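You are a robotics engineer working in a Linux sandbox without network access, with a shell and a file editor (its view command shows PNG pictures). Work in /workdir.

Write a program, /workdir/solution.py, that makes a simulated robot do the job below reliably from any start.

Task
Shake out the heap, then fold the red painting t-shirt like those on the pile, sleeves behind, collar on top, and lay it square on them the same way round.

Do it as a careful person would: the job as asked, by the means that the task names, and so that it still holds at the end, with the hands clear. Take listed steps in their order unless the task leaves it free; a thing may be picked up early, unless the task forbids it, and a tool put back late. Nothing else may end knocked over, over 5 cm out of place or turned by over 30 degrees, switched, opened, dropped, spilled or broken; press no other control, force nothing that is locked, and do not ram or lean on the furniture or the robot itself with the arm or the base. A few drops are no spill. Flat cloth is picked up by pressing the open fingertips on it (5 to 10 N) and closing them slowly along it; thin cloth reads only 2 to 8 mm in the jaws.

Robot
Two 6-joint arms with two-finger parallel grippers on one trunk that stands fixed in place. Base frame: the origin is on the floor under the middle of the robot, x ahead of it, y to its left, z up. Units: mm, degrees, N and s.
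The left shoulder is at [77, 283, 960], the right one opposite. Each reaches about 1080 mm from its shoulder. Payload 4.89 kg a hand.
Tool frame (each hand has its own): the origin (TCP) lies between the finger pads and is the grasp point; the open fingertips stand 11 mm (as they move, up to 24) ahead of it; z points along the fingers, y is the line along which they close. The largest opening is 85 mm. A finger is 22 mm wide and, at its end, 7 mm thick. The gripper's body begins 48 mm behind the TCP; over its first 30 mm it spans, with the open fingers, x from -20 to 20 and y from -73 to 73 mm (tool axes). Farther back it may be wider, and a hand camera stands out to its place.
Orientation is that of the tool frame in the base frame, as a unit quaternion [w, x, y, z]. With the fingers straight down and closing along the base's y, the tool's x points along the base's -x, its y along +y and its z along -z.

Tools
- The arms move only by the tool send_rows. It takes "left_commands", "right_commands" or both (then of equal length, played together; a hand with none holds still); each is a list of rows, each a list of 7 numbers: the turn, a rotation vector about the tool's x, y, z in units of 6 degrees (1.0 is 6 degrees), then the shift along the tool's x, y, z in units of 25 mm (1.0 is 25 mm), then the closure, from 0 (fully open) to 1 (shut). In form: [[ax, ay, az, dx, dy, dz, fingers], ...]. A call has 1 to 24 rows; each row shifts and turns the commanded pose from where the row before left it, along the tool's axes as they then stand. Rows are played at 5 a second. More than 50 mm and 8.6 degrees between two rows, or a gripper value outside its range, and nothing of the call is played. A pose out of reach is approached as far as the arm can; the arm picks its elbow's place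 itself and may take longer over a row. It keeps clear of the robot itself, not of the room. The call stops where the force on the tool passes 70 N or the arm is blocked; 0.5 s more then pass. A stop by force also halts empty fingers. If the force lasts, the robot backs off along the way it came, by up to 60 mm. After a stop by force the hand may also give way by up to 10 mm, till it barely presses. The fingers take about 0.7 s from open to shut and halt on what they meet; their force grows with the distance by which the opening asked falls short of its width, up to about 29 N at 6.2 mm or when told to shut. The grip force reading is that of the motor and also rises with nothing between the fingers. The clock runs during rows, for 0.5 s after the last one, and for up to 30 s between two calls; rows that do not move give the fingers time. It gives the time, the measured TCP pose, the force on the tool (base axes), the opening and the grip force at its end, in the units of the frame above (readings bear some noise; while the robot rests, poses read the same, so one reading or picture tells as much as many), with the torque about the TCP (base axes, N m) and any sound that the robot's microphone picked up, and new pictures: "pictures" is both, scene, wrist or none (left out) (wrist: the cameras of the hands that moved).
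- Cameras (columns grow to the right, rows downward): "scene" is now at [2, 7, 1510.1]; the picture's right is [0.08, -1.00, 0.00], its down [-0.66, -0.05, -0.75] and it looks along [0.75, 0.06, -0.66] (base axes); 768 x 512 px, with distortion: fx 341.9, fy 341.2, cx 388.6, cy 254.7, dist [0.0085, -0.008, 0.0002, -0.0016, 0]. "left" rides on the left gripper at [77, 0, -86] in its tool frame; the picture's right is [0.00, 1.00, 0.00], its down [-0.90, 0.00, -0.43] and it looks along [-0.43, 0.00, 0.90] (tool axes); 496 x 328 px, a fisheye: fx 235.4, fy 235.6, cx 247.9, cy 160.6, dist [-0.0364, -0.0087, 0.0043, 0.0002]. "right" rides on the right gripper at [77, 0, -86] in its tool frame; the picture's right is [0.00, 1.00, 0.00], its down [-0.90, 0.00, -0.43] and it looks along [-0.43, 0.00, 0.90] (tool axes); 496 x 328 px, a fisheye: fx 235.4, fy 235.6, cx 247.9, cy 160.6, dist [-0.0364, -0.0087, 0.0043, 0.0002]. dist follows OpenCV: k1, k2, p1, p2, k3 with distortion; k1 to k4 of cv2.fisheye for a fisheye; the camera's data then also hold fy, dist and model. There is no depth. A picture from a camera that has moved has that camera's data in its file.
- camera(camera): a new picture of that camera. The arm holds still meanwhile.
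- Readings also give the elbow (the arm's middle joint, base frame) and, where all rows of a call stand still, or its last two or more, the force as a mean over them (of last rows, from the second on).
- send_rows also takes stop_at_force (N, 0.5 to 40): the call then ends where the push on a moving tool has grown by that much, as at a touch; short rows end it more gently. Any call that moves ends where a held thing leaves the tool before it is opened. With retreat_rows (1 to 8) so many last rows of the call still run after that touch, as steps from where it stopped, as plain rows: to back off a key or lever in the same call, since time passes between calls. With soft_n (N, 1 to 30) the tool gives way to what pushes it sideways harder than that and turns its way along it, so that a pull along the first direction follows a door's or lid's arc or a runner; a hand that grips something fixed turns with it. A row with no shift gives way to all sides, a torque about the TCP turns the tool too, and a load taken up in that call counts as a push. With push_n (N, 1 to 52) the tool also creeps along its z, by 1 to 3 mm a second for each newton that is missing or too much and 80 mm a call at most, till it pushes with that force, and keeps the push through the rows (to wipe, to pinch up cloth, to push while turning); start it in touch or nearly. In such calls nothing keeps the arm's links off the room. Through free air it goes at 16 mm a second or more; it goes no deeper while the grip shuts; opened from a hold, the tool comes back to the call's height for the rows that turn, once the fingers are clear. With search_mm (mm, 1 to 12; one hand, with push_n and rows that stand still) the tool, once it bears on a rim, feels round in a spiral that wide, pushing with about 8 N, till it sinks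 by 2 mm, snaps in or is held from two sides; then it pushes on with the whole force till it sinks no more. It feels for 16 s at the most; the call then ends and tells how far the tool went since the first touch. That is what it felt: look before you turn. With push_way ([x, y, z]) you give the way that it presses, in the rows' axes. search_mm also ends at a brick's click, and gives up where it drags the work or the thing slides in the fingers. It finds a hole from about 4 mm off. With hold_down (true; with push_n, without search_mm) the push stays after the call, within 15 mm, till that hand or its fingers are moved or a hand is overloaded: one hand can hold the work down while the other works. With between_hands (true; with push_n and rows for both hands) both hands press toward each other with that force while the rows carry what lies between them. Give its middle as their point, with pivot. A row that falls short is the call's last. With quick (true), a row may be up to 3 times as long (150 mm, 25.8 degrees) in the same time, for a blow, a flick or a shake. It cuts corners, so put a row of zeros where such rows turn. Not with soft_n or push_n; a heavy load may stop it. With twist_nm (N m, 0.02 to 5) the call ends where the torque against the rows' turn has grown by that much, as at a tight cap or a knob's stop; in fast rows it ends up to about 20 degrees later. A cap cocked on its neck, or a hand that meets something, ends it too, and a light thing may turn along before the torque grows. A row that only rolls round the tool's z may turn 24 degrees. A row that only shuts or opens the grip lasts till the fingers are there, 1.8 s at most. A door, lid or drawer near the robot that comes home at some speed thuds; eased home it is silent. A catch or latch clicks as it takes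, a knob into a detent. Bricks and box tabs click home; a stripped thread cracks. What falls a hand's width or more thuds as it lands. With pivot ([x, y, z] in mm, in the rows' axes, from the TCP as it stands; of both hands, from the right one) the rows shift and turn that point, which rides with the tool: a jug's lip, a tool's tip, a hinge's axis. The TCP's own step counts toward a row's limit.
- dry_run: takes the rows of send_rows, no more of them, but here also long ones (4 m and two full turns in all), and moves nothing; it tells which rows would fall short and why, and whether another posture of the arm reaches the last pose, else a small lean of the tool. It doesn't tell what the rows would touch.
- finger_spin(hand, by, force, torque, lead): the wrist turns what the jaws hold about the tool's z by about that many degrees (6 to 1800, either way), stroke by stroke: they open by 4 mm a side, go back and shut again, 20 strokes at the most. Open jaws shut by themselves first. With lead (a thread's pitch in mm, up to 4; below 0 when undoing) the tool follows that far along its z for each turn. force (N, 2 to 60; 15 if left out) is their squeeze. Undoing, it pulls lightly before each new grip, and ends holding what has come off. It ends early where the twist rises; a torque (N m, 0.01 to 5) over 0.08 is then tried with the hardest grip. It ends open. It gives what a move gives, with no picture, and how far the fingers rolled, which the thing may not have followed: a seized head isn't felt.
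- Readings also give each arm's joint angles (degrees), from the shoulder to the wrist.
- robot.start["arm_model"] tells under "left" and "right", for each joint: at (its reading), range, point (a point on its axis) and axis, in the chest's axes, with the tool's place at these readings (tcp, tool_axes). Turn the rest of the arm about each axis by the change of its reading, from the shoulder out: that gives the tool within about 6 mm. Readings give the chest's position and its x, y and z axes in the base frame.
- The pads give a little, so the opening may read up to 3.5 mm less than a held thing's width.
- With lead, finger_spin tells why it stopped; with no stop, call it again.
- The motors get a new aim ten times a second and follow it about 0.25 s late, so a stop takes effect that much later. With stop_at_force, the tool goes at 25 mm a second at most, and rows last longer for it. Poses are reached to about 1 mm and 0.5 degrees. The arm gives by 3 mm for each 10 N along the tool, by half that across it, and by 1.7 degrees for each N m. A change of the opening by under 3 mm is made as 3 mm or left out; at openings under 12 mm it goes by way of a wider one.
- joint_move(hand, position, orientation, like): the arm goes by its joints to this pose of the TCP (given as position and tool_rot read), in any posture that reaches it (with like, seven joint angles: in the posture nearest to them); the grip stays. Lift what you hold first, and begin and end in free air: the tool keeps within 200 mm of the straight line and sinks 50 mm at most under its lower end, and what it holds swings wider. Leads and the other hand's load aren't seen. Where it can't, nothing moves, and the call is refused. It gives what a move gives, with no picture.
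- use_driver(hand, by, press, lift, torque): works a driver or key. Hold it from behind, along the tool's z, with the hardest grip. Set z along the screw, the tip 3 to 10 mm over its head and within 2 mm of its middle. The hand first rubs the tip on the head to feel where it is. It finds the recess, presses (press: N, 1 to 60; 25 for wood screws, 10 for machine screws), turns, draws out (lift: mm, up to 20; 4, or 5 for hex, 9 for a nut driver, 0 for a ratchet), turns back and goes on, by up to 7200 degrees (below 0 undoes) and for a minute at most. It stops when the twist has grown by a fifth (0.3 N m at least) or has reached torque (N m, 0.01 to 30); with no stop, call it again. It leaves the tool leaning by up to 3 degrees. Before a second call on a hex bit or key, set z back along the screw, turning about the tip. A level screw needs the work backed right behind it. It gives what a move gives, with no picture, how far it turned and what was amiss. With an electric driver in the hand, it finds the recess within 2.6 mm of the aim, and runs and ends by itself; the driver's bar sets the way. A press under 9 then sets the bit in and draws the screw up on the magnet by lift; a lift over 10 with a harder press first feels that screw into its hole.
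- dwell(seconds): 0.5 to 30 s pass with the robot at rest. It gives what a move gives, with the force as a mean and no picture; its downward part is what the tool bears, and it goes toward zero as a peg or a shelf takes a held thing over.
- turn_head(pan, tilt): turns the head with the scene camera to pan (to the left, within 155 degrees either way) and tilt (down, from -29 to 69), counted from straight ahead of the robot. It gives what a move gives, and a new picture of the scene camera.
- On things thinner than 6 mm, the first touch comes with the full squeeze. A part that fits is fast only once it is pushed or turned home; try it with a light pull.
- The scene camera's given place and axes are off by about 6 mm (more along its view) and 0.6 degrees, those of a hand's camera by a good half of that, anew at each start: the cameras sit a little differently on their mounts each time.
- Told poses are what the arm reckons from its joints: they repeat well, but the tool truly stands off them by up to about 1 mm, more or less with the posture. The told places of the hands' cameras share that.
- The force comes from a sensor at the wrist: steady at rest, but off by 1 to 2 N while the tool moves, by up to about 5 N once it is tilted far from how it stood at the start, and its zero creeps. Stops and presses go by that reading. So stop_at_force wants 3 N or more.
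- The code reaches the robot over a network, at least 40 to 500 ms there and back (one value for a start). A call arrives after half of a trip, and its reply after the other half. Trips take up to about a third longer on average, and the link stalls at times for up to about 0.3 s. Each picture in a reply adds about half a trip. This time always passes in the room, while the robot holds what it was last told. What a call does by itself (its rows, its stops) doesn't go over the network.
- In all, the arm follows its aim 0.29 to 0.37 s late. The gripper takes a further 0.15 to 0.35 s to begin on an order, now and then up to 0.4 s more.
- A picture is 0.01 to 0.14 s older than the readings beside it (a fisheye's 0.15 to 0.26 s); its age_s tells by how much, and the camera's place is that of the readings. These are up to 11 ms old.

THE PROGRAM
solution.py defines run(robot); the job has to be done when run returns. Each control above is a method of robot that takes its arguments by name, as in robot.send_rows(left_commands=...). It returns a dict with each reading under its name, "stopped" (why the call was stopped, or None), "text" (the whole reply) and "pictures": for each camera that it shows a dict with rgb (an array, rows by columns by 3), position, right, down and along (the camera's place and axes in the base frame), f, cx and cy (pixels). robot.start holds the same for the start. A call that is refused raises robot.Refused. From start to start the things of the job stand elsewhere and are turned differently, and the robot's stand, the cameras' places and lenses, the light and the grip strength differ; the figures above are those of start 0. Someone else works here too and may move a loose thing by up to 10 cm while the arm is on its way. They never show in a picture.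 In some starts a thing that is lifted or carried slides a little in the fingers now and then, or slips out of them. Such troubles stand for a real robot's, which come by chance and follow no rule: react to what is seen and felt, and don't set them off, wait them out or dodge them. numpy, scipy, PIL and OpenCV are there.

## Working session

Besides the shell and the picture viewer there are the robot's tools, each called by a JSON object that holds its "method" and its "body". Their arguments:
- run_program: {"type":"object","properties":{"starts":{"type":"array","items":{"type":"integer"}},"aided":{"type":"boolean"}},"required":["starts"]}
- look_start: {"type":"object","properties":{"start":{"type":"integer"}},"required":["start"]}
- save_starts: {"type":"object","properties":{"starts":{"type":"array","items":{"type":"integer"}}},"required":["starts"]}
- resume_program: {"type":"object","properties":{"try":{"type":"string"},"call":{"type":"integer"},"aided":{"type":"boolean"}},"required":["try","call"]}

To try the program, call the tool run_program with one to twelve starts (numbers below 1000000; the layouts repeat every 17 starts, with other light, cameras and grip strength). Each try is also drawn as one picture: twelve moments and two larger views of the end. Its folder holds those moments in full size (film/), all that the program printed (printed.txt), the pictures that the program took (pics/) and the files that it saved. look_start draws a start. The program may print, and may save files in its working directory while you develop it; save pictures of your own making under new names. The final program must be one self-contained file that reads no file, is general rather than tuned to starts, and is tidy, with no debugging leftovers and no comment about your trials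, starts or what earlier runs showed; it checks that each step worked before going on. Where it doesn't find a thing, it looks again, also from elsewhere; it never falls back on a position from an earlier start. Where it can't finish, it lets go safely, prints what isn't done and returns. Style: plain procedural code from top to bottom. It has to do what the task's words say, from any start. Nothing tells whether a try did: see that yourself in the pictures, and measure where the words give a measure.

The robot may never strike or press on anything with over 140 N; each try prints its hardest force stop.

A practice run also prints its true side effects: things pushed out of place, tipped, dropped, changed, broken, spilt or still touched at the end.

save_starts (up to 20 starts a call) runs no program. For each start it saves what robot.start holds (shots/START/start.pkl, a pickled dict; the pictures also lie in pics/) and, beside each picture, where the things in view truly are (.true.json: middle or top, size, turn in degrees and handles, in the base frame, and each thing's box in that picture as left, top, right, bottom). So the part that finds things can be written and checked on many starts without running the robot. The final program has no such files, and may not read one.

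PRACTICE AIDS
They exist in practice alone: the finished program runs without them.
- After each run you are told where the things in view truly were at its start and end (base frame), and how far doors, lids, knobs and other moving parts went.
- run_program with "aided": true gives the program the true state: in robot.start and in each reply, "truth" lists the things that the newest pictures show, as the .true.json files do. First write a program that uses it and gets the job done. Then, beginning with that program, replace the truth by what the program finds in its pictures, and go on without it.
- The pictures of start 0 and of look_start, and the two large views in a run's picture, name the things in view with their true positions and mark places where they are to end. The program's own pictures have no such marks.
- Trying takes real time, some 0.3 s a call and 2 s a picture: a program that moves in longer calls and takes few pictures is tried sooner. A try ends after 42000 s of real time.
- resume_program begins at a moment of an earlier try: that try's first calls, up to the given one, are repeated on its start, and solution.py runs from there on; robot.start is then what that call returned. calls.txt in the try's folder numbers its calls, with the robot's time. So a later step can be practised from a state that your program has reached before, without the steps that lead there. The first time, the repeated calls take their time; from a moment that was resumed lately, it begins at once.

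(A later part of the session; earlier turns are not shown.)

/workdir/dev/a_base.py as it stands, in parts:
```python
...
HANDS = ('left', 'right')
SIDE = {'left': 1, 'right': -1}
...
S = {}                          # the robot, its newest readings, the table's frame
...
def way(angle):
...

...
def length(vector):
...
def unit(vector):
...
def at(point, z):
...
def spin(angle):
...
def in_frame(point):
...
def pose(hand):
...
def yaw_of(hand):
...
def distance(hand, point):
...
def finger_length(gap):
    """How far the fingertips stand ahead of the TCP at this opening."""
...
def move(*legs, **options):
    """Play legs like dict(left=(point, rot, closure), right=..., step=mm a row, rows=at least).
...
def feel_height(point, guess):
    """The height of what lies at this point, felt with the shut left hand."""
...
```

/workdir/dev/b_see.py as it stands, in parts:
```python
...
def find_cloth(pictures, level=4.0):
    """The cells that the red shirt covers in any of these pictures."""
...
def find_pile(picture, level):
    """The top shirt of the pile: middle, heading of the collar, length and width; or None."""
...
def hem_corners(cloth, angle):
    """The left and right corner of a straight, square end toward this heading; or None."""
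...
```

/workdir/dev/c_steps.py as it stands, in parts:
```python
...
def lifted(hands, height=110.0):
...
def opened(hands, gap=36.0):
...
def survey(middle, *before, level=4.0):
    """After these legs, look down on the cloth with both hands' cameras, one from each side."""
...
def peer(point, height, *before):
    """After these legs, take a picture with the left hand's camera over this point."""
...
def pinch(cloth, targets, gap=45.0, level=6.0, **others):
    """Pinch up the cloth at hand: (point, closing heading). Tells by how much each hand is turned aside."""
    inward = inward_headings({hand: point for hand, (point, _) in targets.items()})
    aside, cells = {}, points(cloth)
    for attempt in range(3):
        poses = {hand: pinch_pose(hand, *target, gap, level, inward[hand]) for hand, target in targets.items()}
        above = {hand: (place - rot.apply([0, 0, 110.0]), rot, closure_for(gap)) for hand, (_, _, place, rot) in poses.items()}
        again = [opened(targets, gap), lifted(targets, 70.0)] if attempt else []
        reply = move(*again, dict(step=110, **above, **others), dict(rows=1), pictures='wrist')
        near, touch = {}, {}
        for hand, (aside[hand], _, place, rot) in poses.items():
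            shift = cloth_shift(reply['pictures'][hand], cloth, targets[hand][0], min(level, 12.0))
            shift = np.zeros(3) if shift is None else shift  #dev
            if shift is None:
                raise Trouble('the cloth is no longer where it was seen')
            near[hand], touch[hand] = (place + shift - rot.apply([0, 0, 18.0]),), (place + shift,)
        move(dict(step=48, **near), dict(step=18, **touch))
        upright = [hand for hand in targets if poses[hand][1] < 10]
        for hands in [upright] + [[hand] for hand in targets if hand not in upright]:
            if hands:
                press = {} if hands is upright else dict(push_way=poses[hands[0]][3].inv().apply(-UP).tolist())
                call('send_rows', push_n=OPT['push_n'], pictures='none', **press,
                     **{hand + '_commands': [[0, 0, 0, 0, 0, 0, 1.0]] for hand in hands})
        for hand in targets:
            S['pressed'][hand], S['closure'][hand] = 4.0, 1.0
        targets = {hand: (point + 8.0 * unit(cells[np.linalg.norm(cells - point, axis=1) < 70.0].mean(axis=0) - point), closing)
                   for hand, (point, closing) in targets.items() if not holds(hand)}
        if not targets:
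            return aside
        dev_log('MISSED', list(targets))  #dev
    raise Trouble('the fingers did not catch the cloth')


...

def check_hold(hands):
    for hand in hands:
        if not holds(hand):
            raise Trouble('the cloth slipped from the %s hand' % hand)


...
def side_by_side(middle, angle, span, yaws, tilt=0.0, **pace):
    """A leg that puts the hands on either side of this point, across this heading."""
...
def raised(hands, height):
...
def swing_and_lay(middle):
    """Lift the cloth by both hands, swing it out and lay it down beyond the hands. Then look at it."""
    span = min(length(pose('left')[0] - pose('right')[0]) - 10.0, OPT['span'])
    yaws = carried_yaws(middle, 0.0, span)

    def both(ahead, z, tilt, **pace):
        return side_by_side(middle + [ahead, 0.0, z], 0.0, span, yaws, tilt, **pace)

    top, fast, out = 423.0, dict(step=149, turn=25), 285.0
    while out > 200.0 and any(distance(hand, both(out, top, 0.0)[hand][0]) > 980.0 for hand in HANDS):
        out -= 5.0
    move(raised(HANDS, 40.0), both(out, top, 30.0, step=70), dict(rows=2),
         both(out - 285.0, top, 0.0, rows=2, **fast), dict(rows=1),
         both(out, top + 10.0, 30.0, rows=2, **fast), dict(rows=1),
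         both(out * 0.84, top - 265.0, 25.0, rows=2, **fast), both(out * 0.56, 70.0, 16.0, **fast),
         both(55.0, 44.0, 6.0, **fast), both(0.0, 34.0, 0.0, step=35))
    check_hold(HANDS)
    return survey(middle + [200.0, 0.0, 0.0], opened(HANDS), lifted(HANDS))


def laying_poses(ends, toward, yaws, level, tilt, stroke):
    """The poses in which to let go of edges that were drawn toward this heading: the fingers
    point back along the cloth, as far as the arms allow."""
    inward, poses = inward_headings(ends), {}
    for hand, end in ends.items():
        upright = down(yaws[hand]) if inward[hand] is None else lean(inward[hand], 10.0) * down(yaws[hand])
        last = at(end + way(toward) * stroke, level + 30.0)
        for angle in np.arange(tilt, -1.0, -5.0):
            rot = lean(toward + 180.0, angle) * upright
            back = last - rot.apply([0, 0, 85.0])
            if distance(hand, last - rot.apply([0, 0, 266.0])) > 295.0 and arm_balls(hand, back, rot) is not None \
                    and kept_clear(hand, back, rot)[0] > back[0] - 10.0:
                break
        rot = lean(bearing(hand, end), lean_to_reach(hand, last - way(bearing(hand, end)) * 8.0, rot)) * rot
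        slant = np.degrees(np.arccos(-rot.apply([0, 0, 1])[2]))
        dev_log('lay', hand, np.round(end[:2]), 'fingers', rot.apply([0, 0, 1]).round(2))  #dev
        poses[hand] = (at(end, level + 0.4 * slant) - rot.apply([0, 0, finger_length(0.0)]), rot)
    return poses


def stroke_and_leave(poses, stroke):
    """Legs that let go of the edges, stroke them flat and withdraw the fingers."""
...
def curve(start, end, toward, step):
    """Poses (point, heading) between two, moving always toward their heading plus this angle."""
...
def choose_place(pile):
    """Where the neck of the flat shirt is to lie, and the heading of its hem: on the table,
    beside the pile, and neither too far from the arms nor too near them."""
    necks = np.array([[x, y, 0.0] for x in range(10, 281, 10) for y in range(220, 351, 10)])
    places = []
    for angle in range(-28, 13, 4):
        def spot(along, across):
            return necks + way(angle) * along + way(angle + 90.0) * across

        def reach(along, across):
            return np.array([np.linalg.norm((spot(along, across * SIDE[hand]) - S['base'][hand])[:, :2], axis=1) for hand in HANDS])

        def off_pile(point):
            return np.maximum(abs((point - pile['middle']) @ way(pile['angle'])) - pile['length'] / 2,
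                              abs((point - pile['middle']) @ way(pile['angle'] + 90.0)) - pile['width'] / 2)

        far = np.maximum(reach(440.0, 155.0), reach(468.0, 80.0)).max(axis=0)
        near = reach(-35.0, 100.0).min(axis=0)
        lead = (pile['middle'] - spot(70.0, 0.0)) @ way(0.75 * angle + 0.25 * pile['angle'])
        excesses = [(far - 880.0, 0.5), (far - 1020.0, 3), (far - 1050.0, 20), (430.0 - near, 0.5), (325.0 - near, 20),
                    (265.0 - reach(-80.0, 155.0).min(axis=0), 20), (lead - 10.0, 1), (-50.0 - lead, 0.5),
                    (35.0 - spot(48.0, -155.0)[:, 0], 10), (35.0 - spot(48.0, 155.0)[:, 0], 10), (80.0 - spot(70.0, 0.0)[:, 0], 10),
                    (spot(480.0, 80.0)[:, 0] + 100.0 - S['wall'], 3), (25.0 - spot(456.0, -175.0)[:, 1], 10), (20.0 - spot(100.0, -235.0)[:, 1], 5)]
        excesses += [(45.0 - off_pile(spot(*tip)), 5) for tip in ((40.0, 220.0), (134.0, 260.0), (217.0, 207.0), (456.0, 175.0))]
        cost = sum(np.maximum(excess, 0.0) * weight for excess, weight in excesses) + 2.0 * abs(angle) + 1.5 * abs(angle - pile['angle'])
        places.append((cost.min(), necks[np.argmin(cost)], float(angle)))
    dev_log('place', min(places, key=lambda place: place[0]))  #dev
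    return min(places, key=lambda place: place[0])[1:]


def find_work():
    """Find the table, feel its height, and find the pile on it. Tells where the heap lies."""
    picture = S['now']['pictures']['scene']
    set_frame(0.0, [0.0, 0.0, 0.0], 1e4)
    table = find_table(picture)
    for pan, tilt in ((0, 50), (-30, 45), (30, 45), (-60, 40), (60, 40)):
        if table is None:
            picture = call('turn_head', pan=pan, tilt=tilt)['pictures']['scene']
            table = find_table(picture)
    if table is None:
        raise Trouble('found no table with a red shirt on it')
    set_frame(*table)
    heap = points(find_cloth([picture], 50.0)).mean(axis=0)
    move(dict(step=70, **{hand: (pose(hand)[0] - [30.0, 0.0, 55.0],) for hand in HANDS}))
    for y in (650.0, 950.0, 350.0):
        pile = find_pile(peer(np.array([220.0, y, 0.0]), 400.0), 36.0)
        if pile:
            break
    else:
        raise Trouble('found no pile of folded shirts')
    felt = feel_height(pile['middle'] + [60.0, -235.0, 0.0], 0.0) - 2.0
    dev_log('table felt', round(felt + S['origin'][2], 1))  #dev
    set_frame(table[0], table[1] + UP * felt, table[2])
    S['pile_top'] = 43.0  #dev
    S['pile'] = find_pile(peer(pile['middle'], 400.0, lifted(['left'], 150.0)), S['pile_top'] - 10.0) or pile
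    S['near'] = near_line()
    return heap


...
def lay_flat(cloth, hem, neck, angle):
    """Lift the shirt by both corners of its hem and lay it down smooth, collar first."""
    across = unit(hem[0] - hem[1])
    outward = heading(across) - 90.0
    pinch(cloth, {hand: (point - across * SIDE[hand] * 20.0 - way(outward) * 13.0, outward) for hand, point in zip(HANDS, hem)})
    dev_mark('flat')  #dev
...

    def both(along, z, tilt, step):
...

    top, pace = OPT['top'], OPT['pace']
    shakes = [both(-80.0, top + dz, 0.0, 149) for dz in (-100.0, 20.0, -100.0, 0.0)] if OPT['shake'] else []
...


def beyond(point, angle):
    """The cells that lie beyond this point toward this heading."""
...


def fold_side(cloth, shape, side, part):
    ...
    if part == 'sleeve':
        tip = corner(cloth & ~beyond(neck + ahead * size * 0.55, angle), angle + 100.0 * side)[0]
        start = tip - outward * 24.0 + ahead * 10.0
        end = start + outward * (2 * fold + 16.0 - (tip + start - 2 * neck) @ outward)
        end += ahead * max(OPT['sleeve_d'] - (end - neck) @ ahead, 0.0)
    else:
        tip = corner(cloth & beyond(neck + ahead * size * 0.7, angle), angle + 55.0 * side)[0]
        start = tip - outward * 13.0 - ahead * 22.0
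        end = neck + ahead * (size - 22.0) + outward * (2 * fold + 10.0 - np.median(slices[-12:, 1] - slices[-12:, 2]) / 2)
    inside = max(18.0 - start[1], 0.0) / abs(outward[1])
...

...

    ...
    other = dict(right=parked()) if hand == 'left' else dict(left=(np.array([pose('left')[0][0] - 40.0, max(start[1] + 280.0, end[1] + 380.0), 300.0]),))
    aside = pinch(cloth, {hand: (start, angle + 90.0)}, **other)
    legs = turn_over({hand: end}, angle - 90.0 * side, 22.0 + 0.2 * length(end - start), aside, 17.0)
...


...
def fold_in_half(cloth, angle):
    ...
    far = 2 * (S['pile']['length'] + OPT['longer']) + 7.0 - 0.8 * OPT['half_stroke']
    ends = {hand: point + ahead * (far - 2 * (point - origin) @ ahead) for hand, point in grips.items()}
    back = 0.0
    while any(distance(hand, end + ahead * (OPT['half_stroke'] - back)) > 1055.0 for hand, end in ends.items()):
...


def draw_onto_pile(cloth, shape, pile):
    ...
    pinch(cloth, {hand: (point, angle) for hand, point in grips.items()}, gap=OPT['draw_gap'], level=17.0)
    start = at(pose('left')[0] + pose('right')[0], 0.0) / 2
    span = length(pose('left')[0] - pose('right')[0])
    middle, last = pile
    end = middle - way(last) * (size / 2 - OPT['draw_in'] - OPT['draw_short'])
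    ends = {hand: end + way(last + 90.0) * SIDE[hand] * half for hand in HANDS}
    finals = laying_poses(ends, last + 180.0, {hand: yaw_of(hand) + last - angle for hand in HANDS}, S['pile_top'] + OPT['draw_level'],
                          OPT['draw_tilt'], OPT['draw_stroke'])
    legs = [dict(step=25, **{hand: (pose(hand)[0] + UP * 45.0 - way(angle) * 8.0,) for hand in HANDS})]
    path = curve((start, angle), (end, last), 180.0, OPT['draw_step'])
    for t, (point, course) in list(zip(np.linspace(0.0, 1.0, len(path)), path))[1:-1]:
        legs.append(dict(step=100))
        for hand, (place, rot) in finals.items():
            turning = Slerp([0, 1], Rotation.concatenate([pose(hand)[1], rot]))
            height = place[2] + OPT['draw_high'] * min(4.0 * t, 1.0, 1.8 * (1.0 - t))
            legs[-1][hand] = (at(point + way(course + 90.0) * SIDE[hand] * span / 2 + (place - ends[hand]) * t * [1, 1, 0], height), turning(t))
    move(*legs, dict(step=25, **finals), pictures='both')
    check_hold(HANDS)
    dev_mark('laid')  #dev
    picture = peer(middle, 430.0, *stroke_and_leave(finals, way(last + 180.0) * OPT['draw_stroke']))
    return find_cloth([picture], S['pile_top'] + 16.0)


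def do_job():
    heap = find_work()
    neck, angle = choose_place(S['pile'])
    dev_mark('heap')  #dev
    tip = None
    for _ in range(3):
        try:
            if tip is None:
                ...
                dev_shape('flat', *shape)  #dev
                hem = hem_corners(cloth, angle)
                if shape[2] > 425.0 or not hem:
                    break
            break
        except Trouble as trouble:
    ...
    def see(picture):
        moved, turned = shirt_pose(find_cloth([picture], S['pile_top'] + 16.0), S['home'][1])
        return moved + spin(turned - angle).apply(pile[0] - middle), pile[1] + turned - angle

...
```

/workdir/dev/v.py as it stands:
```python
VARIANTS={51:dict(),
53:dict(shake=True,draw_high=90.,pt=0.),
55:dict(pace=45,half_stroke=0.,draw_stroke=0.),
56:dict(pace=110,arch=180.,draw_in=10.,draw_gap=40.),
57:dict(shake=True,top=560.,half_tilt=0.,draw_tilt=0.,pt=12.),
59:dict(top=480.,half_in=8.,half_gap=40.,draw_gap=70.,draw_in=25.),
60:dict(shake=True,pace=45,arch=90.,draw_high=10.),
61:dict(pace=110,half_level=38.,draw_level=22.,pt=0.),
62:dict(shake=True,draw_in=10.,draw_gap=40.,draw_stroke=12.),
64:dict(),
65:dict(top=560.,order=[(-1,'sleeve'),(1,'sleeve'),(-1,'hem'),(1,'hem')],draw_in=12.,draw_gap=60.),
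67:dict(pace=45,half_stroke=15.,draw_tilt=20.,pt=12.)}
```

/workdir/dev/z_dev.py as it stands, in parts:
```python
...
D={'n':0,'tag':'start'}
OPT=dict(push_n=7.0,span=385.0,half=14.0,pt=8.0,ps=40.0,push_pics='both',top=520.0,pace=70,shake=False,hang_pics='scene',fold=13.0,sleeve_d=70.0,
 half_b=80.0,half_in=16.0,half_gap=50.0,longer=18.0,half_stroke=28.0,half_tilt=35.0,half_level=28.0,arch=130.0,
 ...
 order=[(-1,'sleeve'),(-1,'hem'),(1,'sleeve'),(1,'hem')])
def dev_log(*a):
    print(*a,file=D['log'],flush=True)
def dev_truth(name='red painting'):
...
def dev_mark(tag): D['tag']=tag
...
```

```bash
cd /workdir/dev; for f in a_base b_see c_steps z_dev v; do cp $f.py ${f}_011.py; done; python3 - <<'E'
import re
p='c_steps.py'; s=open(p).read()
def rep(a,b,n=1):
    global s
    assert s.count(a)>=1,a
    s=s.replace(a,b) if n==0 else s.replace(a,b,n)
# pinch retries
rep("""    for attempt in range(3):
        poses = {hand: pinch_pose""","""    for attempt, gap in enumerate((gap, gap + 12.0, gap + 22.0)):
        poses = {hand: pinch_pose""")
rep("push_n=OPT['push_n'],","push_n=7.0 + 1.5 * attempt,")
rep("(point + 8.0 * unit(","(point + 7.0 * unit(")
# swing
a=s.index("    top, fast, out = 423.0"); b=s.index("def laying_poses")
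s=s[:a]+'''    top, fast, out = 423.0, dict(step=149, turn=25), 285.0
    while out > 200.0 and any(distance(hand, both(out, top, 0.0)[hand][0]) > 980.0 for hand in HANDS):
        out -= 5.0

    def fling(style):
        high = top + (55.0 if style == 8 else 0.0)
        legs = [raised(HANDS, 40.0), both(out, high, 30.0, step=70), dict(rows=2)]
        if style in (6, 7):
            legs += [dict(rows=4)]
        else:
            legs += [both(out - 285.0, high, 0.0, rows=2, **fast), dict(rows=1), both(out, high + 10.0, 30.0, rows=2, **fast)]
            legs += [dict(rows=1)] * {0: 1, 1: 2, 2: 3, 3: 1, 4: 2, 5: 0, 8: 1}[style]
        if style in (3, 4):
            legs += [both(out - 50.0, 297.0, 25.0, **fast), both(out * 0.55, 175.0, 16.0, **fast), both(out * 0.25, 80.0, 8.0, **fast)]
        elif style == 6:
            legs += [both(out - 15.0, 360.0, 28.0, step=70), both(out * 0.6, 290.0, 20.0, step=70), both(out * 0.3, 190.0, 10.0, step=70), both(15.0, 80.0, 0.0, step=70)]
        elif style == 7:
            legs += [both(out - 110.0, 330.0, 20.0, **fast), both(out * 0.25, 225.0, 10.0, **fast), both(15.0, 95.0, 0.0, **fast)]
        else:
            legs += [both(out * 0.84, high - 265.0, 25.0, rows=2, **fast), both(out * 0.56, 70.0, 16.0, **fast), both(55.0, 44.0, 6.0, **fast)]
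        move(*legs, both(0.0, 34.0, 0.0, step=35), pictures='scene' if D['tag'] == 'swing' else 'none')
        check_hold(HANDS)

    if D['tag'] == 'sleeves' and OPT['styles']:
        dev_flings(fling, middle, out)
    else:
        fling(0)
    return survey(middle + [200.0, 0.0, 0.0], opened(HANDS), lifted(HANDS))


'''+s[b:]
rep("""if distance(hand, last - rot.apply([0, 0, 266.0])) > 295.0 and""","""if min(distance(each, last - rot.apply([0, 0, 266.0])) for each in HANDS) > 320.0 and""")
rep("reach(468.0, 80.0)","reach(488.0, 85.0)")
rep("spot(480.0, 80.0)","spot(500.0, 85.0)")
rep("""    S['pile_top'] = 43.0  #dev
    S['pile'] = find_pile(peer(pile['middle'], 400.0, lifted(['left'], 150.0)), S['pile_top'] - 10.0) or pile
""","""    S['pile_top'] = feel_height(pile['middle'], 40.0) - 2.0
    dev_log('pile felt', round(S['pile_top'], 1))  #dev
    S['pile_top'] = 43.0  #dev
    S['pile'] = find_pile(peer(pile['middle'], 400.0, lifted(['left'], 150.0)), S['pile_top'] - 10.0) or pile
""")
a=s.index("    top, pace = OPT['top']"); b=s.index("def beyond")
s=s[:a]+'''    def lay(style):
        top, pace = 530.0, 149 if style == 1 else OPT['pace']
        shakes = [both(-80.0, top + dz, 0.0, 149) for dz in (-100.0, 20.0, -100.0, 0.0)] if OPT['shake'] and not style else []
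        move(raised(HANDS, 40.0), both(170.0, 330.0, 20.0, 70), both(-80.0, top, 0.0, 70), *shakes, dict(rows=2), pictures='none' if style else 'scene')
        check_hold(HANDS)
        wiggle = [side_by_side(at(neck + way(angle) * 290.0 + way(angle + 90.0) * y, 235.0), angle, span, yaws, 18.0, step=110)
                  for y in (0.0, 110.0, -110.0, 0.0)] if style == 2 else []
        move(both(-55.0, 465.0, 0.0, 45), both(70.0, 398.0, 15.0, pace), both(208.0, 314.0, 25.0, pace), *wiggle, both(355.0, 177.0, 12.0, pace),
             both(422.0, 75.0, 0.0, 60), both(440.0, 34.0, 0.0, 25), pictures='scene' if style else 'none')
        check_hold(HANDS)

    for style in OPT['lays']:
        dev_mark('lay%d' % style)
        lay(style)
    OPT['lays'] = []
    dev_mark('flat')  #dev
    lay(0)
    return survey(neck + way(angle) * 230.0, opened(HANDS), lifted(HANDS))


'''+s[b:]
rep("""angle + 100.0 * side)[0]
        start = tip - outward * 24.0 + ahead * 10.0
        end = start + outward * (2 * fold + 16.0 - (tip + start - 2 * neck) @ outward)
        end += ahead * max(OPT['sleeve_d'] - (end - neck) @ ahead, 0.0)
""","""angle + OPT['sleeve_dir'] * side)[0]
        start = tip - outward * OPT['sleeve_in'] + ahead * np.clip(140.0 - (tip - neck) @ ahead, -OPT['sleeve_mid'], OPT['sleeve_mid'])
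        end = start + outward * (2 * fold + OPT['sleeve_w'] - (tip + start - 2 * neck) @ outward) - ahead * OPT['sleeve_back']
        end += ahead * max(OPT['sleeve_d'] - (end - neck) @ ahead, 0.0)
""")
rep("(2 * fold + 10.0 - np.median","(2 * fold + 7.0 - np.median")
rep("aside = pinch(cloth, {hand: (start, angle + 90.0)}, **other)","aside = pinch(cloth, {hand: (start, angle + 90.0)}, gap=OPT['sleeve_gap'] if part == 'sleeve' else 45.0, **other)")
rep("""    ends = {hand: point + ahead * (far - 2 * (point - origin) @ ahead) for hand, point in grips.items()}
""","""    ends = {hand: fingertips(hand) + ahead * (far - 2 * (point - origin) @ ahead) + way(angle + 90.0) * SIDE[hand] * OPT['half_spread']
            for hand, point in grips.items()}
""")
rep("def check_hold","""def fingertips(hand):
    point, rot = pose(hand)
    return at(point + rot.apply([0, 0, finger_length(0.0)]), 0.0)


def check_hold""")
a=s.index("    start = at(pose('left')[0] + pose('right')[0], 0.0) / 2"); b=s.index("def do_job")
s=s[:a]+'''    middle, last = pile
    packet = fold + way(angle) * size / 2
    start = at(pose('left')[0] + pose('right')[0], 0.0) / 2
    ends = {hand: middle + spin(last - angle).apply(fingertips(hand) - packet + way(angle) * OPT['draw_short']
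                                                    + way(angle + 90.0) * SIDE[hand] * OPT['draw_spread']) for hand in HANDS}
    finals = laying_poses(ends, last + 180.0, {hand: yaw_of(hand) + last - angle for hand in HANDS}, S['pile_top'] + OPT['draw_level'],
                          OPT['draw_tilt'], OPT['draw_stroke'])
    end = at(finals['left'][0] + finals['right'][0], 0.0) / 2
    path = curve((start, angle), (end, last), 180.0, 5.0)
    far = length(end - start)
    legs = []
    for togo, height in [(far - 8.0, 0.0)] + OPT['draw_path']:
        t = max(1.0 - togo / far, 0.03)
        point, course = path[int(t * (len(path) - 1))]
        legs.append(dict(step=OPT['draw_step'] if len(legs) else 45))
        for hand, (place, rot) in finals.items():
            turning = Slerp([0, 1], Rotation.concatenate([pose(hand)[1], rot]))
            aside = spin(course - angle).apply(pose(hand)[0] - start) * (1 - t) + spin(course - last).apply(place - end) * t
            legs[-1][hand] = (at(point + aside, place[2] + height), turning(t))
    move(*legs, dict(step=20, **finals), pictures='both')
    check_hold(HANDS)
    dev_mark('laid')  #dev
    picture = peer(middle, 430.0, *stroke_and_leave(finals, way(last + 180.0) * OPT['draw_stroke']))
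    return find_cloth([picture], S['pile_top'] + 8.0)


'''+s[b:]
rep("S['pile_top'] + 16.0), S['home'][1])","S['pile_top'] + 8.0), S['home'][1])")
rep("""                hem = hem_corners(cloth, angle)
                if shape[2] > 425.0 or not hem:
                    break
""","""                break
""")
open(p,'w').write(s)
p='z_dev.py'; s=open(p).read()
a=s.index("OPT=dict"); b=s.index("def dev_log")
s=s[:a]+'''LOW=[(235,35),(150,35),(60,20),(15,6)]
MID=[(235,75),(175,140),(115,130),(55,80),(12,22)]
FULL=[(235,100),(225,215),(190,215),(130,165),(60,92),(12,25)]
OPT=dict(span=385.0,half=14.0,pt=8.0,ps=40.0,push_pics='both',pace=70,shake=True,fold=13.0,sleeve_d=65.0,
 styles=[0,1,2,3,4,5,6,7,8],lays=[],sleeve_dir=100.,sleeve_in=24.,sleeve_mid=15.,sleeve_w=38.,sleeve_back=12.,sleeve_gap=45.,
 half_b=86.0,half_in=18.0,half_gap=52.0,longer=30.0,half_stroke=28.0,half_tilt=20.0,half_level=28.0,arch=140.0,half_spread=3.,
 draw_side=22.0,draw_in=20.0,draw_gap=55.0,draw_short=5.0,draw_level=14.0,draw_tilt=0.0,draw_stroke=15.0,draw_step=45.0,draw_path=MID,draw_spread=3.,
 order=[(-1,'sleeve'),(-1,'hem'),(1,'sleeve'),(1,'hem')])
def dev_flings(fling,middle,out):
    score={}; D['tag']='swing'
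    def one(st):
        fling(st); o=dev_truth()
        if not o or D.get('fake'): return 0
        K=[in_frame(k) for k in o[0]['own_corners'][:2]]
        dev_log('SWING',st,'out',out,'u',[round(k[0]-middle[0]) for k in K],'z',[round(k[2]) for k in K],'w',round(length(K[0]-K[1])),'open',o[0]['lies_open'])
        return K[0][0]+K[1][0]+length(K[0]-K[1])
    for st in OPT['styles']: score[st]=one(st)
    best=max(score,key=score.get)
    if best!=OPT['styles'][-1]:
        for _ in range(3):
            if one(best)>score[best]-35: break
    OPT['styles']=[]; D['tag']='sleeves'
'''+s[b:]
open(p,'w').write(s)
open('v.py','w').write('''VARIANTS={
68:dict(draw_path=FULL,lays=[1]),
69:dict(draw_path=MID,lays=[2],sleeve_dir=70.),
71:dict(draw_path=LOW,draw_step=100.,lays=[1],sleeve_in=12.,sleeve_gap=40.),
72:dict(draw_path=MID,draw_step=90.,lays=[2],sleeve_dir=125.),
73:dict(draw_path=FULL,sleeve_mid=60.,half_stroke=45.),
75:dict(draw_path=MID,sleeve_dir=70.,sleeve_in=12.,sleeve_gap=40.,draw_stroke=0.,half_spread=8.),
76:dict(draw_path=LOW,draw_step=100.,sleeve_dir=125.,sleeve_in=14.,half_stroke=12.),
77:dict(draw_path=FULL,draw_step=70.,sleeve_mid=60.,sleeve_in=12.,sleeve_gap=40.,draw_spread=8.),
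78:dict(draw_path=MID,draw_step=90.,shake=False,lays=[1],draw_in=12.,draw_gap=60.),
79:dict(draw_path=MID,shake=False,lays=[2],half_in=12.,half_gap=60.),
82:dict(draw_path=MID,sleeve_dir=70.,draw_spread=8.,draw_stroke=30.),
84:dict(draw_path=LOW,draw_step=60.,sleeve_mid=60.,half_spread=8.,draw_stroke=0.)}
''')
E
./mk.sh a_base.py b_see.py c_steps.py z_dev.py v.py; for s in 68 69 71 72 73 75 76 77 78 79 82 84; do python3 -u fake.py $s > /tmp/fk_$s.txt 2>&1 & done; wait; cat /tmp/fk_{68,69,71,72,73,75,76,77,78,79,82,84}.txt | cut -c1-330; nproc
```

```text
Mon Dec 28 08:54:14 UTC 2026
68 final off 4 0 turn -0 size 245 x 214 fill 1.00
final off 4 0 turn -0 size 246 x 215 fill 1.00
    t 226.8 calls 74 arms 92 ('half', 58, 2, [5, 6], [[124.0, 420.0, 33.0], [61.0, 248.0, 33.0]]) near 35.0 bad 0 []
place ((124.19673639350223), ([ 50., 350.,   0.]), -20.0)|fetch: along -249 across 422 turn 28|shift 0 goal (([149.52655184, 311.85686561,   0.        ]), -19.937861|fetch: along -168 across 8 turn 0|return: off [ 66. 417.   0.] turn 28|return: off [-1.  8.  0.] turn 0|
69 final off 5 0 turn 0 size 244 x 215 fill 1.00
final off 5 0 turn 0 size 245 x 215 fill 1.00
    t 228.4 calls 74 arms 94 ('draw', 67, 0, [8, 8], [[462.0, 314.0, 60.0], [439.0, 140.0, 60.0]]) near 70.0 bad 0 []
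place ((130.1636454987157), ([160., 270.,   0.]), -8.0)|fetch: along -280 across 470 turn 22|shift 0 goal (([265.50569622, 252.99963112,   0.        ]), -7.9435030|fetch: along -168 across 8 turn 0|return: off [-47. 473.   0.] turn 22|return: off [-2.  9.  0.] turn 0|
71 final off 5 -0 turn -0 size 245 x 214 fill 1.00
final off 5 -0 turn -0 size 245 x 214 fill 1.00
    t 231.0 calls 74 arms 43 ('half', 60, 1, [9, 8], [[224.0, 341.0, 136.0], [203.0, 163.0, 136.0]]) near 35.0 bad 0 []
place ((124.39298367447167), ([100., 270.,   0.]), -8.0)|fetch: along -258 across 461 turn 30|shift 0 goal (([205.01682321, 250.71465901,   0.        ]), -7.8776864|fetch: along -168 across 8 turn 0|return: off [-27. 462.   0.] turn 30|return: off [-3.  8.  0.] turn 0|
72 final off 5 -0 turn -0 size 244 x 214 fill 1.00
final off 5 -0 turn -0 size 245 x 215 fill 1.00
    t 226.2 calls 74 arms 93 ('draw', 67, 0, [8, 8], [[434.0, 347.0, 60.0], [433.0, 173.0, 60.0]]) near 110.0 bad 0 []
place ((91.08527863136766), ([140., 260.,   0.]), 0.0)|fetch: along -256 across 412 turn 3|shift 0 goal (([245.91318646, 260.        ,   0.        ]), 0.0)|fetch: along -168 across 8 turn 0|return: off [-88. 404.   0.] turn 3|return: off [-1.  8.  0.] turn 0|
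73 final off 4 -0 turn -0 size 245 x 215 fill 1.00
final off 4 -0 turn -0 size 245 x 215 fill 1.00
    t 219.8 calls 72 arms 95 ('draw', 65, 0, [8, 8], [[467.0, 339.0, 60.0], [455.0, 163.0, 60.0]]) near 80.0 bad 0 []
place ((85.14307597173158), ([180., 270.,   0.]), -4.0)|fetch: along -248 across 493 turn 30|shift 0 goal (([274.24197337, 264.65512211,   0.        ]), -4.1596411|fetch: along -168 across 8 turn 0|return: off [-44. 490.   0.] turn 30|return: off [-4.  7.  0.] turn 0|
75 final off 6 0 turn 0 size 245 x 214 fill 1.00
final off 6 0 turn 0 size 246 x 216 fill 1.00
    t 219.6 calls 72 arms 95 ('draw', 65, 0, [8, 8], [[433.0, 315.0, 60.0], [408.0, 140.0, 60.0]]) near 35.0 bad 0 []
place ((90.85751216991372), ([130., 270.,   0.]), -8.0)|fetch: along -265 across 467 turn 7|shift 0 goal (([234.12834885, 253.34334785,   0.        ]), -7.9071716|fetch: along -168 across 8 turn 0|return: off [-33. 468.   0.] turn 7|return: off [-0.  9.  0.] turn 0|
76 final off 5 0 turn 0 size 245 x 215 fill 1.00
final off 5 0 turn 0 size 245 x 215 fill 1.00
    t 219.6 calls 72 arms 95 ('draw', 65, 0, [8, 8], [[509.0, 358.0, 60.0], [521.0, 182.0, 60.0]]) near 165.0 bad 0 []
place ((185.12692635369513), ([210., 250.,   0.]), 4.0)|fetch: along -249 across 497 turn 6|shift 0 goal (([327.7825153 , 256.77869345,   0.        ]), 3.93478295|fetch: along -168 across 8 turn 0|return: off [-114.  482.    0.] turn 6|return: off [-2.  8.  0.] turn 0|
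77 final off 7 1 turn -0 size 244 x 214 fill 1.00
final off 7 1 turn -0 size 245 x 214 fill 1.00
    t 222.2 calls 74 arms 36 ('draw', 65, 0, [8, 9], [[461.0, 379.0, 60.0], [461.0, 209.0, 60.0]]) near 120.0 bad 0 []
place ((118.30975214683164), ([170., 290.,   0.]), 0.0)|fetch: along -262 across 392 turn -18|shift 0 goal (([223.55090791, 293.        ,   0.        ]), 2.84217094|fetch: along -218 across 8 turn 0|return: off [-44. 384.   0.] turn -18|return: off [-32.  13.   0.] turn 0|return: off [-7.  4.  0.] turn 0|
78 final off -4 -0 turn 0 size 246 x 214 fill 1.00
final off -4 -0 turn 0 size 245 x 214 fill 1.00
    t 223.8 calls 74 arms 94 ('draw', 67, 0, [8, 8], [[315.0, 307.0, 59.0], [291.0, 132.0, 59.0]]) near 35.0 bad 0 []
place ((175.196207977904), ([ 20., 260.,   0.]), -8.0)|fetch: along -148 across 413 turn -10|shift 0 goal (([125.91265518, 244.96360569,   0.        ]), -8.1775472|fetch: along -168 across 8 turn 0|return: off [ 78. 398.   0.] turn -10|return: off [3. 8. 0.] turn 0|
79 final off 4 -1 turn -0 size 244 x 214 fill 1.00
final off 4 -1 turn -0 size 245 x 214 fill 1.00
    t 233.2 calls 75 arms 43 ('half', 58, 3, [9, 8], [[116.0, 366.0, 31.0], [80.0, 192.0, 31.0]]) near 35.0 bad 0 []
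place ((370.4090093138179), ([ 60., 290.,   0.]), -12.0)|fetch: along -212 across 393 turn -13|shift 0 goal (([170.35269651, 260.98413638,   0.        ]), -11.956584|fetch: along -168 across 8 turn 0|return: off [ 37. 386.   0.] turn -13|return: off [-12.  12.   0.] turn 0|
82 final off 4 -0 turn 0 size 245 x 214 fill 1.00
final off 4 -0 turn 0 size 246 x 215 fill 1.00
    t 217.8 calls 72 arms 95 ('draw', 65, 0, [8, 8], [[437.0, 315.0, 60.0], [414.0, 140.0, 60.0]]) near 100.0 bad 0 []
place ((91.15721488623595), ([130., 270.,   0.]), -8.0)|fetch: along -286 across 381 turn 13|shift 0 goal (([239.98088182, 253.72568005,   0.        ]), -7.8830824|fetch: along -168 across 8 turn 0|return: off [-66. 385.   0.] turn 13|return: off [-3.  8.  0.] turn 0|
84 final off 4 -0 turn -0 size 245 x 214 fill 1.00
final off 4 -0 turn -0 size 246 x 215 fill 1.00
    t 236.6 calls 77 arms 95 ('draw', 68, 0, [8, 8], [[487.0, 327.0, 60.0], [475.0, 150.0, 60.0]]) near 150.0 bad 0 []
place ((269.8019908047073), ([190., 260.,   0.]), -4.0)|fetch: along -273 across 382 turn -18|shift 30 goal (([264.95712125, 254.14591288,   0.        ]), -4.085616|fetch: along -236 across 370 turn -18|shift 0 goal (([274.93170825, 253.43344244,   0.        ]), -4.0856164|fetch: along -188 across 8 turn 0|return: off [-58. 378.
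2
```

{"method": "run_program", "body": {"starts": [68,69,71,72,73,75,76,77,78,79,82,84], "aided": true}}

```text
start 68: the simulator could not run this start; take another

start 69: the program ran to its end; ended at 240 s after 73 calls; force stops 0; side effects: none; picture: runs/012_start69/film.png
truly, at the start (base frame, mm): red painting t-shirt middle [604.0, 101.0, 775.0], its own corners (two of the hem, then the upper outer ends) [[541.0, 87.0, 741.0], [599.0, 124.0, 741.0], [707.0, 72.0, 741.0], [622.0, 58.0, 741.0]], the middle of its top edge [616.0, 76.0, 816.0], 17% lying open
truly, at the end (base frame, mm): red painting t-shirt middle [498.0, 702.0, 794.0], its own corners (two of the hem, then the upper outer ends) [[565.0, 742.0, 797.0], [575.0, 669.0, 794.0], [534.0, 622.0, 791.0], [543.0, 796.0, 791.0]], the middle of its top edge [632.0, 728.0, 781.0], 31% lying open; folded painting t-shirt middle [510.0, 708.0, 771.0], turned -73.0 degrees; folded painting t-shirt middle [519.0, 716.0, 750.0], turned -75.0 degrees
final off -1 -1 turn 2 size 246 x 223 fill 0.96
final off -1 -1 turn 2 size 247 x 223 fill 0.96

start 71: the simulator could not run this start; take another

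start 72: the program ran to its end; ended at 61 s after 20 calls; force stops 0; side effects: none; picture: runs/012_start72/film.png
truly, at the start (base frame, mm): red painting t-shirt middle [557.0, 77.0, 775.0], its own corners (two of the hem, then the upper outer ends) [[492.0, 71.0, 741.0], [555.0, 101.0, 741.0], [655.0, 34.0, 741.0], [568.0, 32.0, 741.0]], the middle of its top edge [566.0, 51.0, 816.0], 17% lying open; folded painting t-shirt middle [414.0, 597.0, 771.0], turned -88.0 degrees; folded painting t-shirt middle [423.0, 603.0, 750.0], turned -90.0 degrees
truly, at the end (base frame, mm): red painting t-shirt middle [470.0, 139.0, 750.0], its own corners (two of the hem, then the upper outer ends) [[355.0, 400.0, 754.0], [615.0, 212.0, 750.0], [392.0, -12.0, 793.0], [683.0, 188.0, 747.0]], the middle of its top edge [491.0, -24.0, 742.0], 47% lying open; folded painting t-shirt middle [414.0, 597.0, 771.0], turned -88.0 degrees; folded painting t-shirt middle [423.0, 603.0, 750.0], turned -90.0 degrees
diag the robot refused a move: the controller broke the call off; the robot may have moved
diag <run_path>.Trouble: an arm fell short

start 73: the simulator could not run this start; take another

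start 75: the program ran to its end; ended at 248 s after 72 calls; force stops 0; side effects: none; picture: runs/012_start75/film.png
truly, at the start (base frame, mm): red painting t-shirt middle [781.0, 39.0, 775.0], its own corners (two of the hem, then the upper outer ends) [[732.0, -2.0, 741.0], [766.0, 58.0, 741.0], [885.0, 61.0, 741.0], [816.0, 10.0, 741.0]], the middle of its top edge [803.0, 23.0, 816.0], 17% lying open; folded painting t-shirt middle [559.0, 624.0, 771.0], turned -91.0 degrees; folded painting t-shirt middle [568.0, 626.0, 750.0], turned -94.0 degrees
truly, at the end (base frame, mm): red painting t-shirt middle [545.0, 628.0, 791.0], its own corners (two of the hem, then the upper outer ends) [[623.0, 648.0, 793.0], [598.0, 591.0, 795.0], [596.0, 603.0, 788.0], [608.0, 735.0, 781.0]], the middle of its top edge [663.0, 613.0, 762.0], 32% lying open; folded painting t-shirt middle [514.0, 637.0, 771.0], turned -94.0 degrees; folded painting t-shirt middle [560.0, 626.0, 750.0], turned -91.0 degrees
final off -5 -2 turn -4 size 227 x 240 fill 0.98
final off -5 -2 turn -4 size 227 x 236 fill 0.97

start 76: the simulator could not run this start; take another

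start 77: the program ran to its end; ended at 253 s after 77 calls; force stops 0; side effects: none; picture: runs/012_start77/film.png
truly, at the start (base frame, mm): red painting t-shirt middle [638.0, -222.0, 775.0], its own corners (two of the hem, then the upper outer ends) [[575.0, -235.0, 741.0], [633.0, -198.0, 741.0], [740.0, -252.0, 741.0], [655.0, -264.0, 741.0]], the middle of its top edge [650.0, -246.0, 816.0], 17% lying open; folded painting t-shirt middle [435.0, 280.0, 771.0], turned -108.0 degrees
truly, at the end (base frame, mm): red painting t-shirt middle [401.0, 299.0, 794.0], its own corners (two of the hem, then the upper outer ends) [[480.0, 283.0, 795.0], [448.0, 232.0, 789.0], [428.0, 247.0, 799.0], [460.0, 366.0, 790.0]], the middle of its top edge [524.0, 257.0, 783.0], 31% lying open; folded painting t-shirt middle [420.0, 288.0, 771.0], turned -109.0 degrees; folded painting t-shirt middle [427.0, 284.0, 750.0], turned -111.0 degrees
final off -7 4 turn 0 size 241 x 227 fill 0.94
final off -7 4 turn 0 size 244 x 226 fill 0.94

start 78: the program ran to its end; ended at 321 s after 88 calls; force stops 0; side effects: none; picture: runs/012_start78/film.png
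truly, at the start (base frame, mm): red painting t-shirt middle [777.0, 92.0, 775.0], its own corners (two of the hem, then the upper outer ends) [[714.0, 78.0, 741.0], [772.0, 116.0, 741.0], [880.0, 65.0, 741.0], [795.0, 50.0, 741.0]], the middle of its top edge [790.0, 68.0, 816.0], 17% lying open; folded painting t-shirt middle [642.0, 563.0, 771.0], turned -108.0 degrees; folded painting t-shirt middle [652.0, 564.0, 750.0], turned -111.0 degrees
truly, at the end (base frame, mm): red painting t-shirt middle [623.0, 565.0, 793.0], its own corners (two of the hem, then the upper outer ends) [[705.0, 586.0, 791.0], [663.0, 543.0, 794.0], [648.0, 477.0, 789.0], [696.0, 580.0, 790.0]], the middle of its top edge [747.0, 536.0, 762.0], 30% lying open; folded painting t-shirt middle [602.0, 573.0, 771.0], turned -111.0 degrees; folded painting t-shirt middle [646.0, 551.0, 750.0], turned -107.0 degrees
rope the robot refused a move: the controller broke the call off; the robot may have moved
final off -11 0 turn 0 size 239 x 213 fill 0.96
final off -11 0 turn 0 size 239 x 214 fill 0.98

start 79: the program ran to its end; ended at 51 s after 20 calls; force stops 0; side effects: none; picture: runs/012_start79/film.png
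truly, at the start (base frame, mm): red painting t-shirt middle [704.0, 278.0, 775.0], its own corners (two of the hem, then the upper outer ends) [[653.0, 238.0, 741.0], [689.0, 297.0, 741.0], [808.0, 296.0, 741.0], [738.0, 247.0, 741.0]], the middle of its top edge [725.0, 261.0, 816.0], 17% lying open; folded painting t-shirt middle [556.0, 776.0, 771.0], turned -115.0 degrees; folded painting t-shirt middle [566.0, 781.0, 750.0], turned -118.0 degrees
truly, at the end (base frame, mm): red painting t-shirt middle [654.0, 352.0, 754.0], its own corners (two of the hem, then the upper outer ends) [[665.0, 641.0, 746.0], [691.0, 387.0, 745.0], [718.0, 188.0, 746.0], [790.0, 426.0, 748.0]], the middle of its top edge [642.0, 209.0, 745.0], 34% lying open; folded painting t-shirt middle [556.0, 776.0, 771.0], turned -115.0 degrees; folded painting t-shirt middle [566.0, 781.0, 750.0], turned -118.0 degrees
diag the robot refused a move: the controller broke the call off; the robot may have moved
diag <run_path>.Trouble: an arm fell short

start 82: the program ran to its end; ended at 51 s after 20 calls; force stops 0; side effects: none; picture: runs/012_start82/film.png
truly, at the start (base frame, mm): red painting t-shirt middle [534.0, -17.0, 775.0], its own corners (two of the hem, then the upper outer ends) [[478.0, -50.0, 741.0], [521.0, 4.0, 741.0], [640.0, -12.0, 741.0], [563.0, -52.0, 741.0]], the middle of its top edge [552.0, -37.0, 816.0], 17% lying open; folded painting t-shirt middle [421.0, 513.0, 771.0], turned -85.0 degrees; folded painting t-shirt middle [433.0, 521.0, 750.0], turned -87.0 degrees
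truly, at the end (base frame, mm): red painting t-shirt middle [638.0, 97.0, 752.0], its own corners (two of the hem, then the upper outer ends) [[654.0, 382.0, 742.0], [710.0, 120.0, 751.0], [656.0, -22.0, 775.0], [805.0, 177.0, 745.0]], the middle of its top edge [666.0, -64.0, 750.0], 43% lying open
diag the robot refused a move: the controller broke the call off; the robot may have moved
diag <run_path>.Trouble: an arm fell short

start 84: the program ran to its end; ended at 248 s after 77 calls; force stops 0; side effects: none; picture: runs/012_start84/film.png
truly, at the start (base frame, mm): red painting t-shirt middle [534.0, 96.0, 775.0], its own corners (two of the hem, then the upper outer ends) [[469.0, 87.0, 741.0], [530.0, 120.0, 741.0], [634.0, 61.0, 741.0], [548.0, 53.0, 741.0]], the middle of its top edge [544.0, 71.0, 816.0], 17% lying open
truly, at the end (base frame, mm): red painting t-shirt middle [378.0, 749.0, 794.0], its own corners (two of the hem, then the upper outer ends) [[425.0, 708.0, 793.0], [434.0, 672.0, 794.0], [325.0, 647.0, 754.0], [464.0, 810.0, 782.0]], the middle of its top edge [494.0, 693.0, 780.0], 30% lying open; folded painting t-shirt middle [392.0, 757.0, 771.0], turned -119.0 degrees; folded painting t-shirt middle [402.0, 753.0, 750.0], turned -117.0 degrees
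final off -9 -3 turn -2 size 244 x 234 fill 0.93
final off -9 -3 turn -2 size 244 x 230 fill 0.94
```

```bash
cd /workdir/runs; ls -d 012_*; for s in 68 71 73 76; do echo "== $s"; ls 012_start$s 2>/dev/null | head -30 | tr '\n' ' '; tail -3 012_start$s/log.txt 2>/dev/null | cut -c1-200; done; for s in 72 79 82 78; do echo "== $s"; grep -B4 -A5 -m1 "TROUBLE" 012_start$s/log.txt | grep -v "   T" | cut -c1-330; tail -5 012_start$s/calls.txt | cut -c1-200; done
```

```text
012_start68
012_start69
012_start71
012_start72
012_start73
012_start75
012_start76
012_start77
012_start78
012_start79
012_start82
012_start84
== 68
k002_start.pkl k007_start.pkl k008_heap.pkl k009_heap.pkl k014_rope.pkl k015_rope.pkl log.txt pics printed.txt solution.py shift -8.0 -10.0 0.003
shift 12.0 14.0 0.098
#16 rope send4 real 980 sim 43.1 l:[273, 366, 30] g50.0 f0.0 F[0, 0, 0] r:[26, 10, 30] g50.4 f0.3 F[0, -1, 1]  
== 71
k002_start.pkl k007_start.pkl k008_heap.pkl k009_heap.pkl k014_rope.pkl k015_rope.pkl log.txt pics printed.txt solution.py shift -4.0 -6.0 0.012
shift 8.0 10.0 0.065
#16 rope send4 real 860 sim 42.0 l:[296, 350, 30] g50.4 f0.6 F[0, 0, 1] r:[29, 22, 32] g50.4 f0.2 F[0, 0, 2]  
== 73
k002_start.pkl k007_start.pkl k008_heap.pkl k009_heap.pkl k014_rope.pkl k015_rope.pkl log.txt pics printed.txt solution.py shift -8.0 -8.0 0.011
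shift 2.0 -4.0 0.059
#16 rope send4 real 901 sim 41.8 l:[282, 351, 30] g50.1 f0.0 F[0, 0, 0] r:[25, 13, 30] g50.4 f0.6 F[0, 0, 2]  
== 76
k002_start.pkl k007_start.pkl k008_heap.pkl k009_heap.pkl k014_rope.pkl k015_rope.pkl log.txt pics printed.txt solution.py shift -2.0 -6.0 0.011
shift 0.0 16.0 0.186
#16 rope send4 real 1009 sim 44.5 l:[267, 373, 29] g50.0 f0.0 F[0, 0, 0] r:[17, 20, 31] g50.4 f1.0 F[-1, 0, 4]  
== 72
shift -8.0 -12.0 0.01
shift 8.0 14.0 0.08
#16 rope send4 real 903 sim 45.9 l:[280, 356, 30] g50.0 f0.1 F[0, 0, 1] r:[20, 22, 30] g50.3 f0.1 F[0, 1, 1]  
#17 rope send1P real 1205 sim 49.5 l:[281, 356, 28] g4.1 f21.1 F[-1, 0, 7] r:[19, 23, 32] g8.9 f20.0 F[-4, 1, 8]  
TROUBLE the robot refused a move: the controller broke the call off; the robot may have moved
#18 diag send12 real 1920 sim 60.1 l:[140, 524, 317] g85.1 f0.0 F[0, 0, 0] r:[302, 347, 319] g85.1 f0.1 F[-1, 0, 0]  
Traceback (most recent call last):
  File "solution.py", line 172, in call
    reply = getattr(S['robot'], control)(**arguments)
15 43.6 s send_rows
16 45.9 s send_rows
17 49.5 s send_rows
18 60.1 s send_rows
19 60.8 s camera
== 79
shift 2.0 -2.0 0.017
shift 4.0 12.0 0.142
#16 rope send4 real 869 sim 39.1 l:[290, 363, 29] g50.0 f0.1 F[0, 0, 1] r:[24, 29, 31] g50.4 f0.7 F[0, -1, 3]  
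#17 rope send1P real 1160 sim 42.6 l:[290, 363, 29] g4.0 f21.6 F[1, 0, 7] r:[24, 29, 35] g10.4 f19.3 F[0, 1, 7]  
TROUBLE the robot refused a move: the controller broke the call off; the robot may have moved
#18 diag send12 real 1849 sim 50.6 l:[184, 463, 404] g85.1 f0.1 F[0, 1, 0] r:[250, 156, 424] g85.1 f0.0 F[0, -1, -1]  right hand out of reach, approached as far as the arm can: row 7 (row 7: joint 3 at its end (1 is at the shoulder); short by 10.0 mm and 1.0 degrees)
Traceback (most recent call last):
  File "solution.py", line 172, in call
    reply = getattr(S['robot'], control)(**arguments)
15 37.5 s send_rows
16 39.1 s send_rows
17 42.6 s send_rows
18 50.6 s send_rows
19 50.8 s camera
== 82
shift 0.0 -4.0 0.008
shift 12.0 2.0 0.046
#16 rope send4 real 906 sim 38.6 l:[280, 365, 30] g50.1 f0.1 F[0, 0, 0] r:[17, 27, 30] g50.4 f0.4 F[0, 0, 3]  
#17 rope send1P real 1219 sim 42.4 l:[280, 365, 29] g3.1 f44.6 F[1, 0, 7] r:[16, 28, 33] g7.3 f40.1 F[-1, 0, 7]  
TROUBLE the robot refused a move: the controller broke the call off; the robot may have moved
#18 diag send12 real 1907 sim 50.7 l:[220, 495, 473] g85.1 f0.1 F[1, -1, 1] r:[370, 310, 528] g85.1 f0.0 F[0, 0, -1]  right hand out of reach, approached as far as the arm can: row 11 (row 11: joint 3 at its end (1 is at the shoulder); short by 19.0 mm and 2.0 degrees)
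Traceback (most recent call last):
  File "solution.py", line 172, in call
    reply = getattr(S['robot'], control)(**arguments)
15 37.0 s send_rows
16 38.6 s send_rows
17 42.4 s send_rows
18 50.7 s send_rows
19 50.8 s camera
== 78
shift -6.0 -6.0 0.011
shift 2.0 6.0 0.26
#16 rope send4 real 1074 sim 47.5 l:[289, 370, 30] g50.0 f0.0 F[0, 1, 0] r:[21, 14, 30] g50.5 f1.0 F[0, 0, 1]  
TROUBLE the robot refused a move: the controller broke the call off; the robot may have moved
#17 rope send12 real 1776 sim 56.2 l:[234, 405, 307] g85.3 f0.0 F[0, 1, 0] r:[235, 125, 311] g85.3 f0.0 F[0, 0, 0]  
pose left [17. 25.] aside, lean (0.0, 0)
#18 rope send6 real 1784 sim 59.0 l:[15, 26, 137] g60.5 f0.1 F[0, 0, 0] r:[32, -341, 267] g85.3 f0.1 F[0, 0, 0]  
83 309.1 s camera
84 310.9 s send_rows
85 316.6 s send_rows
86 320.5 s send_rows
87 321.2 s camera
```

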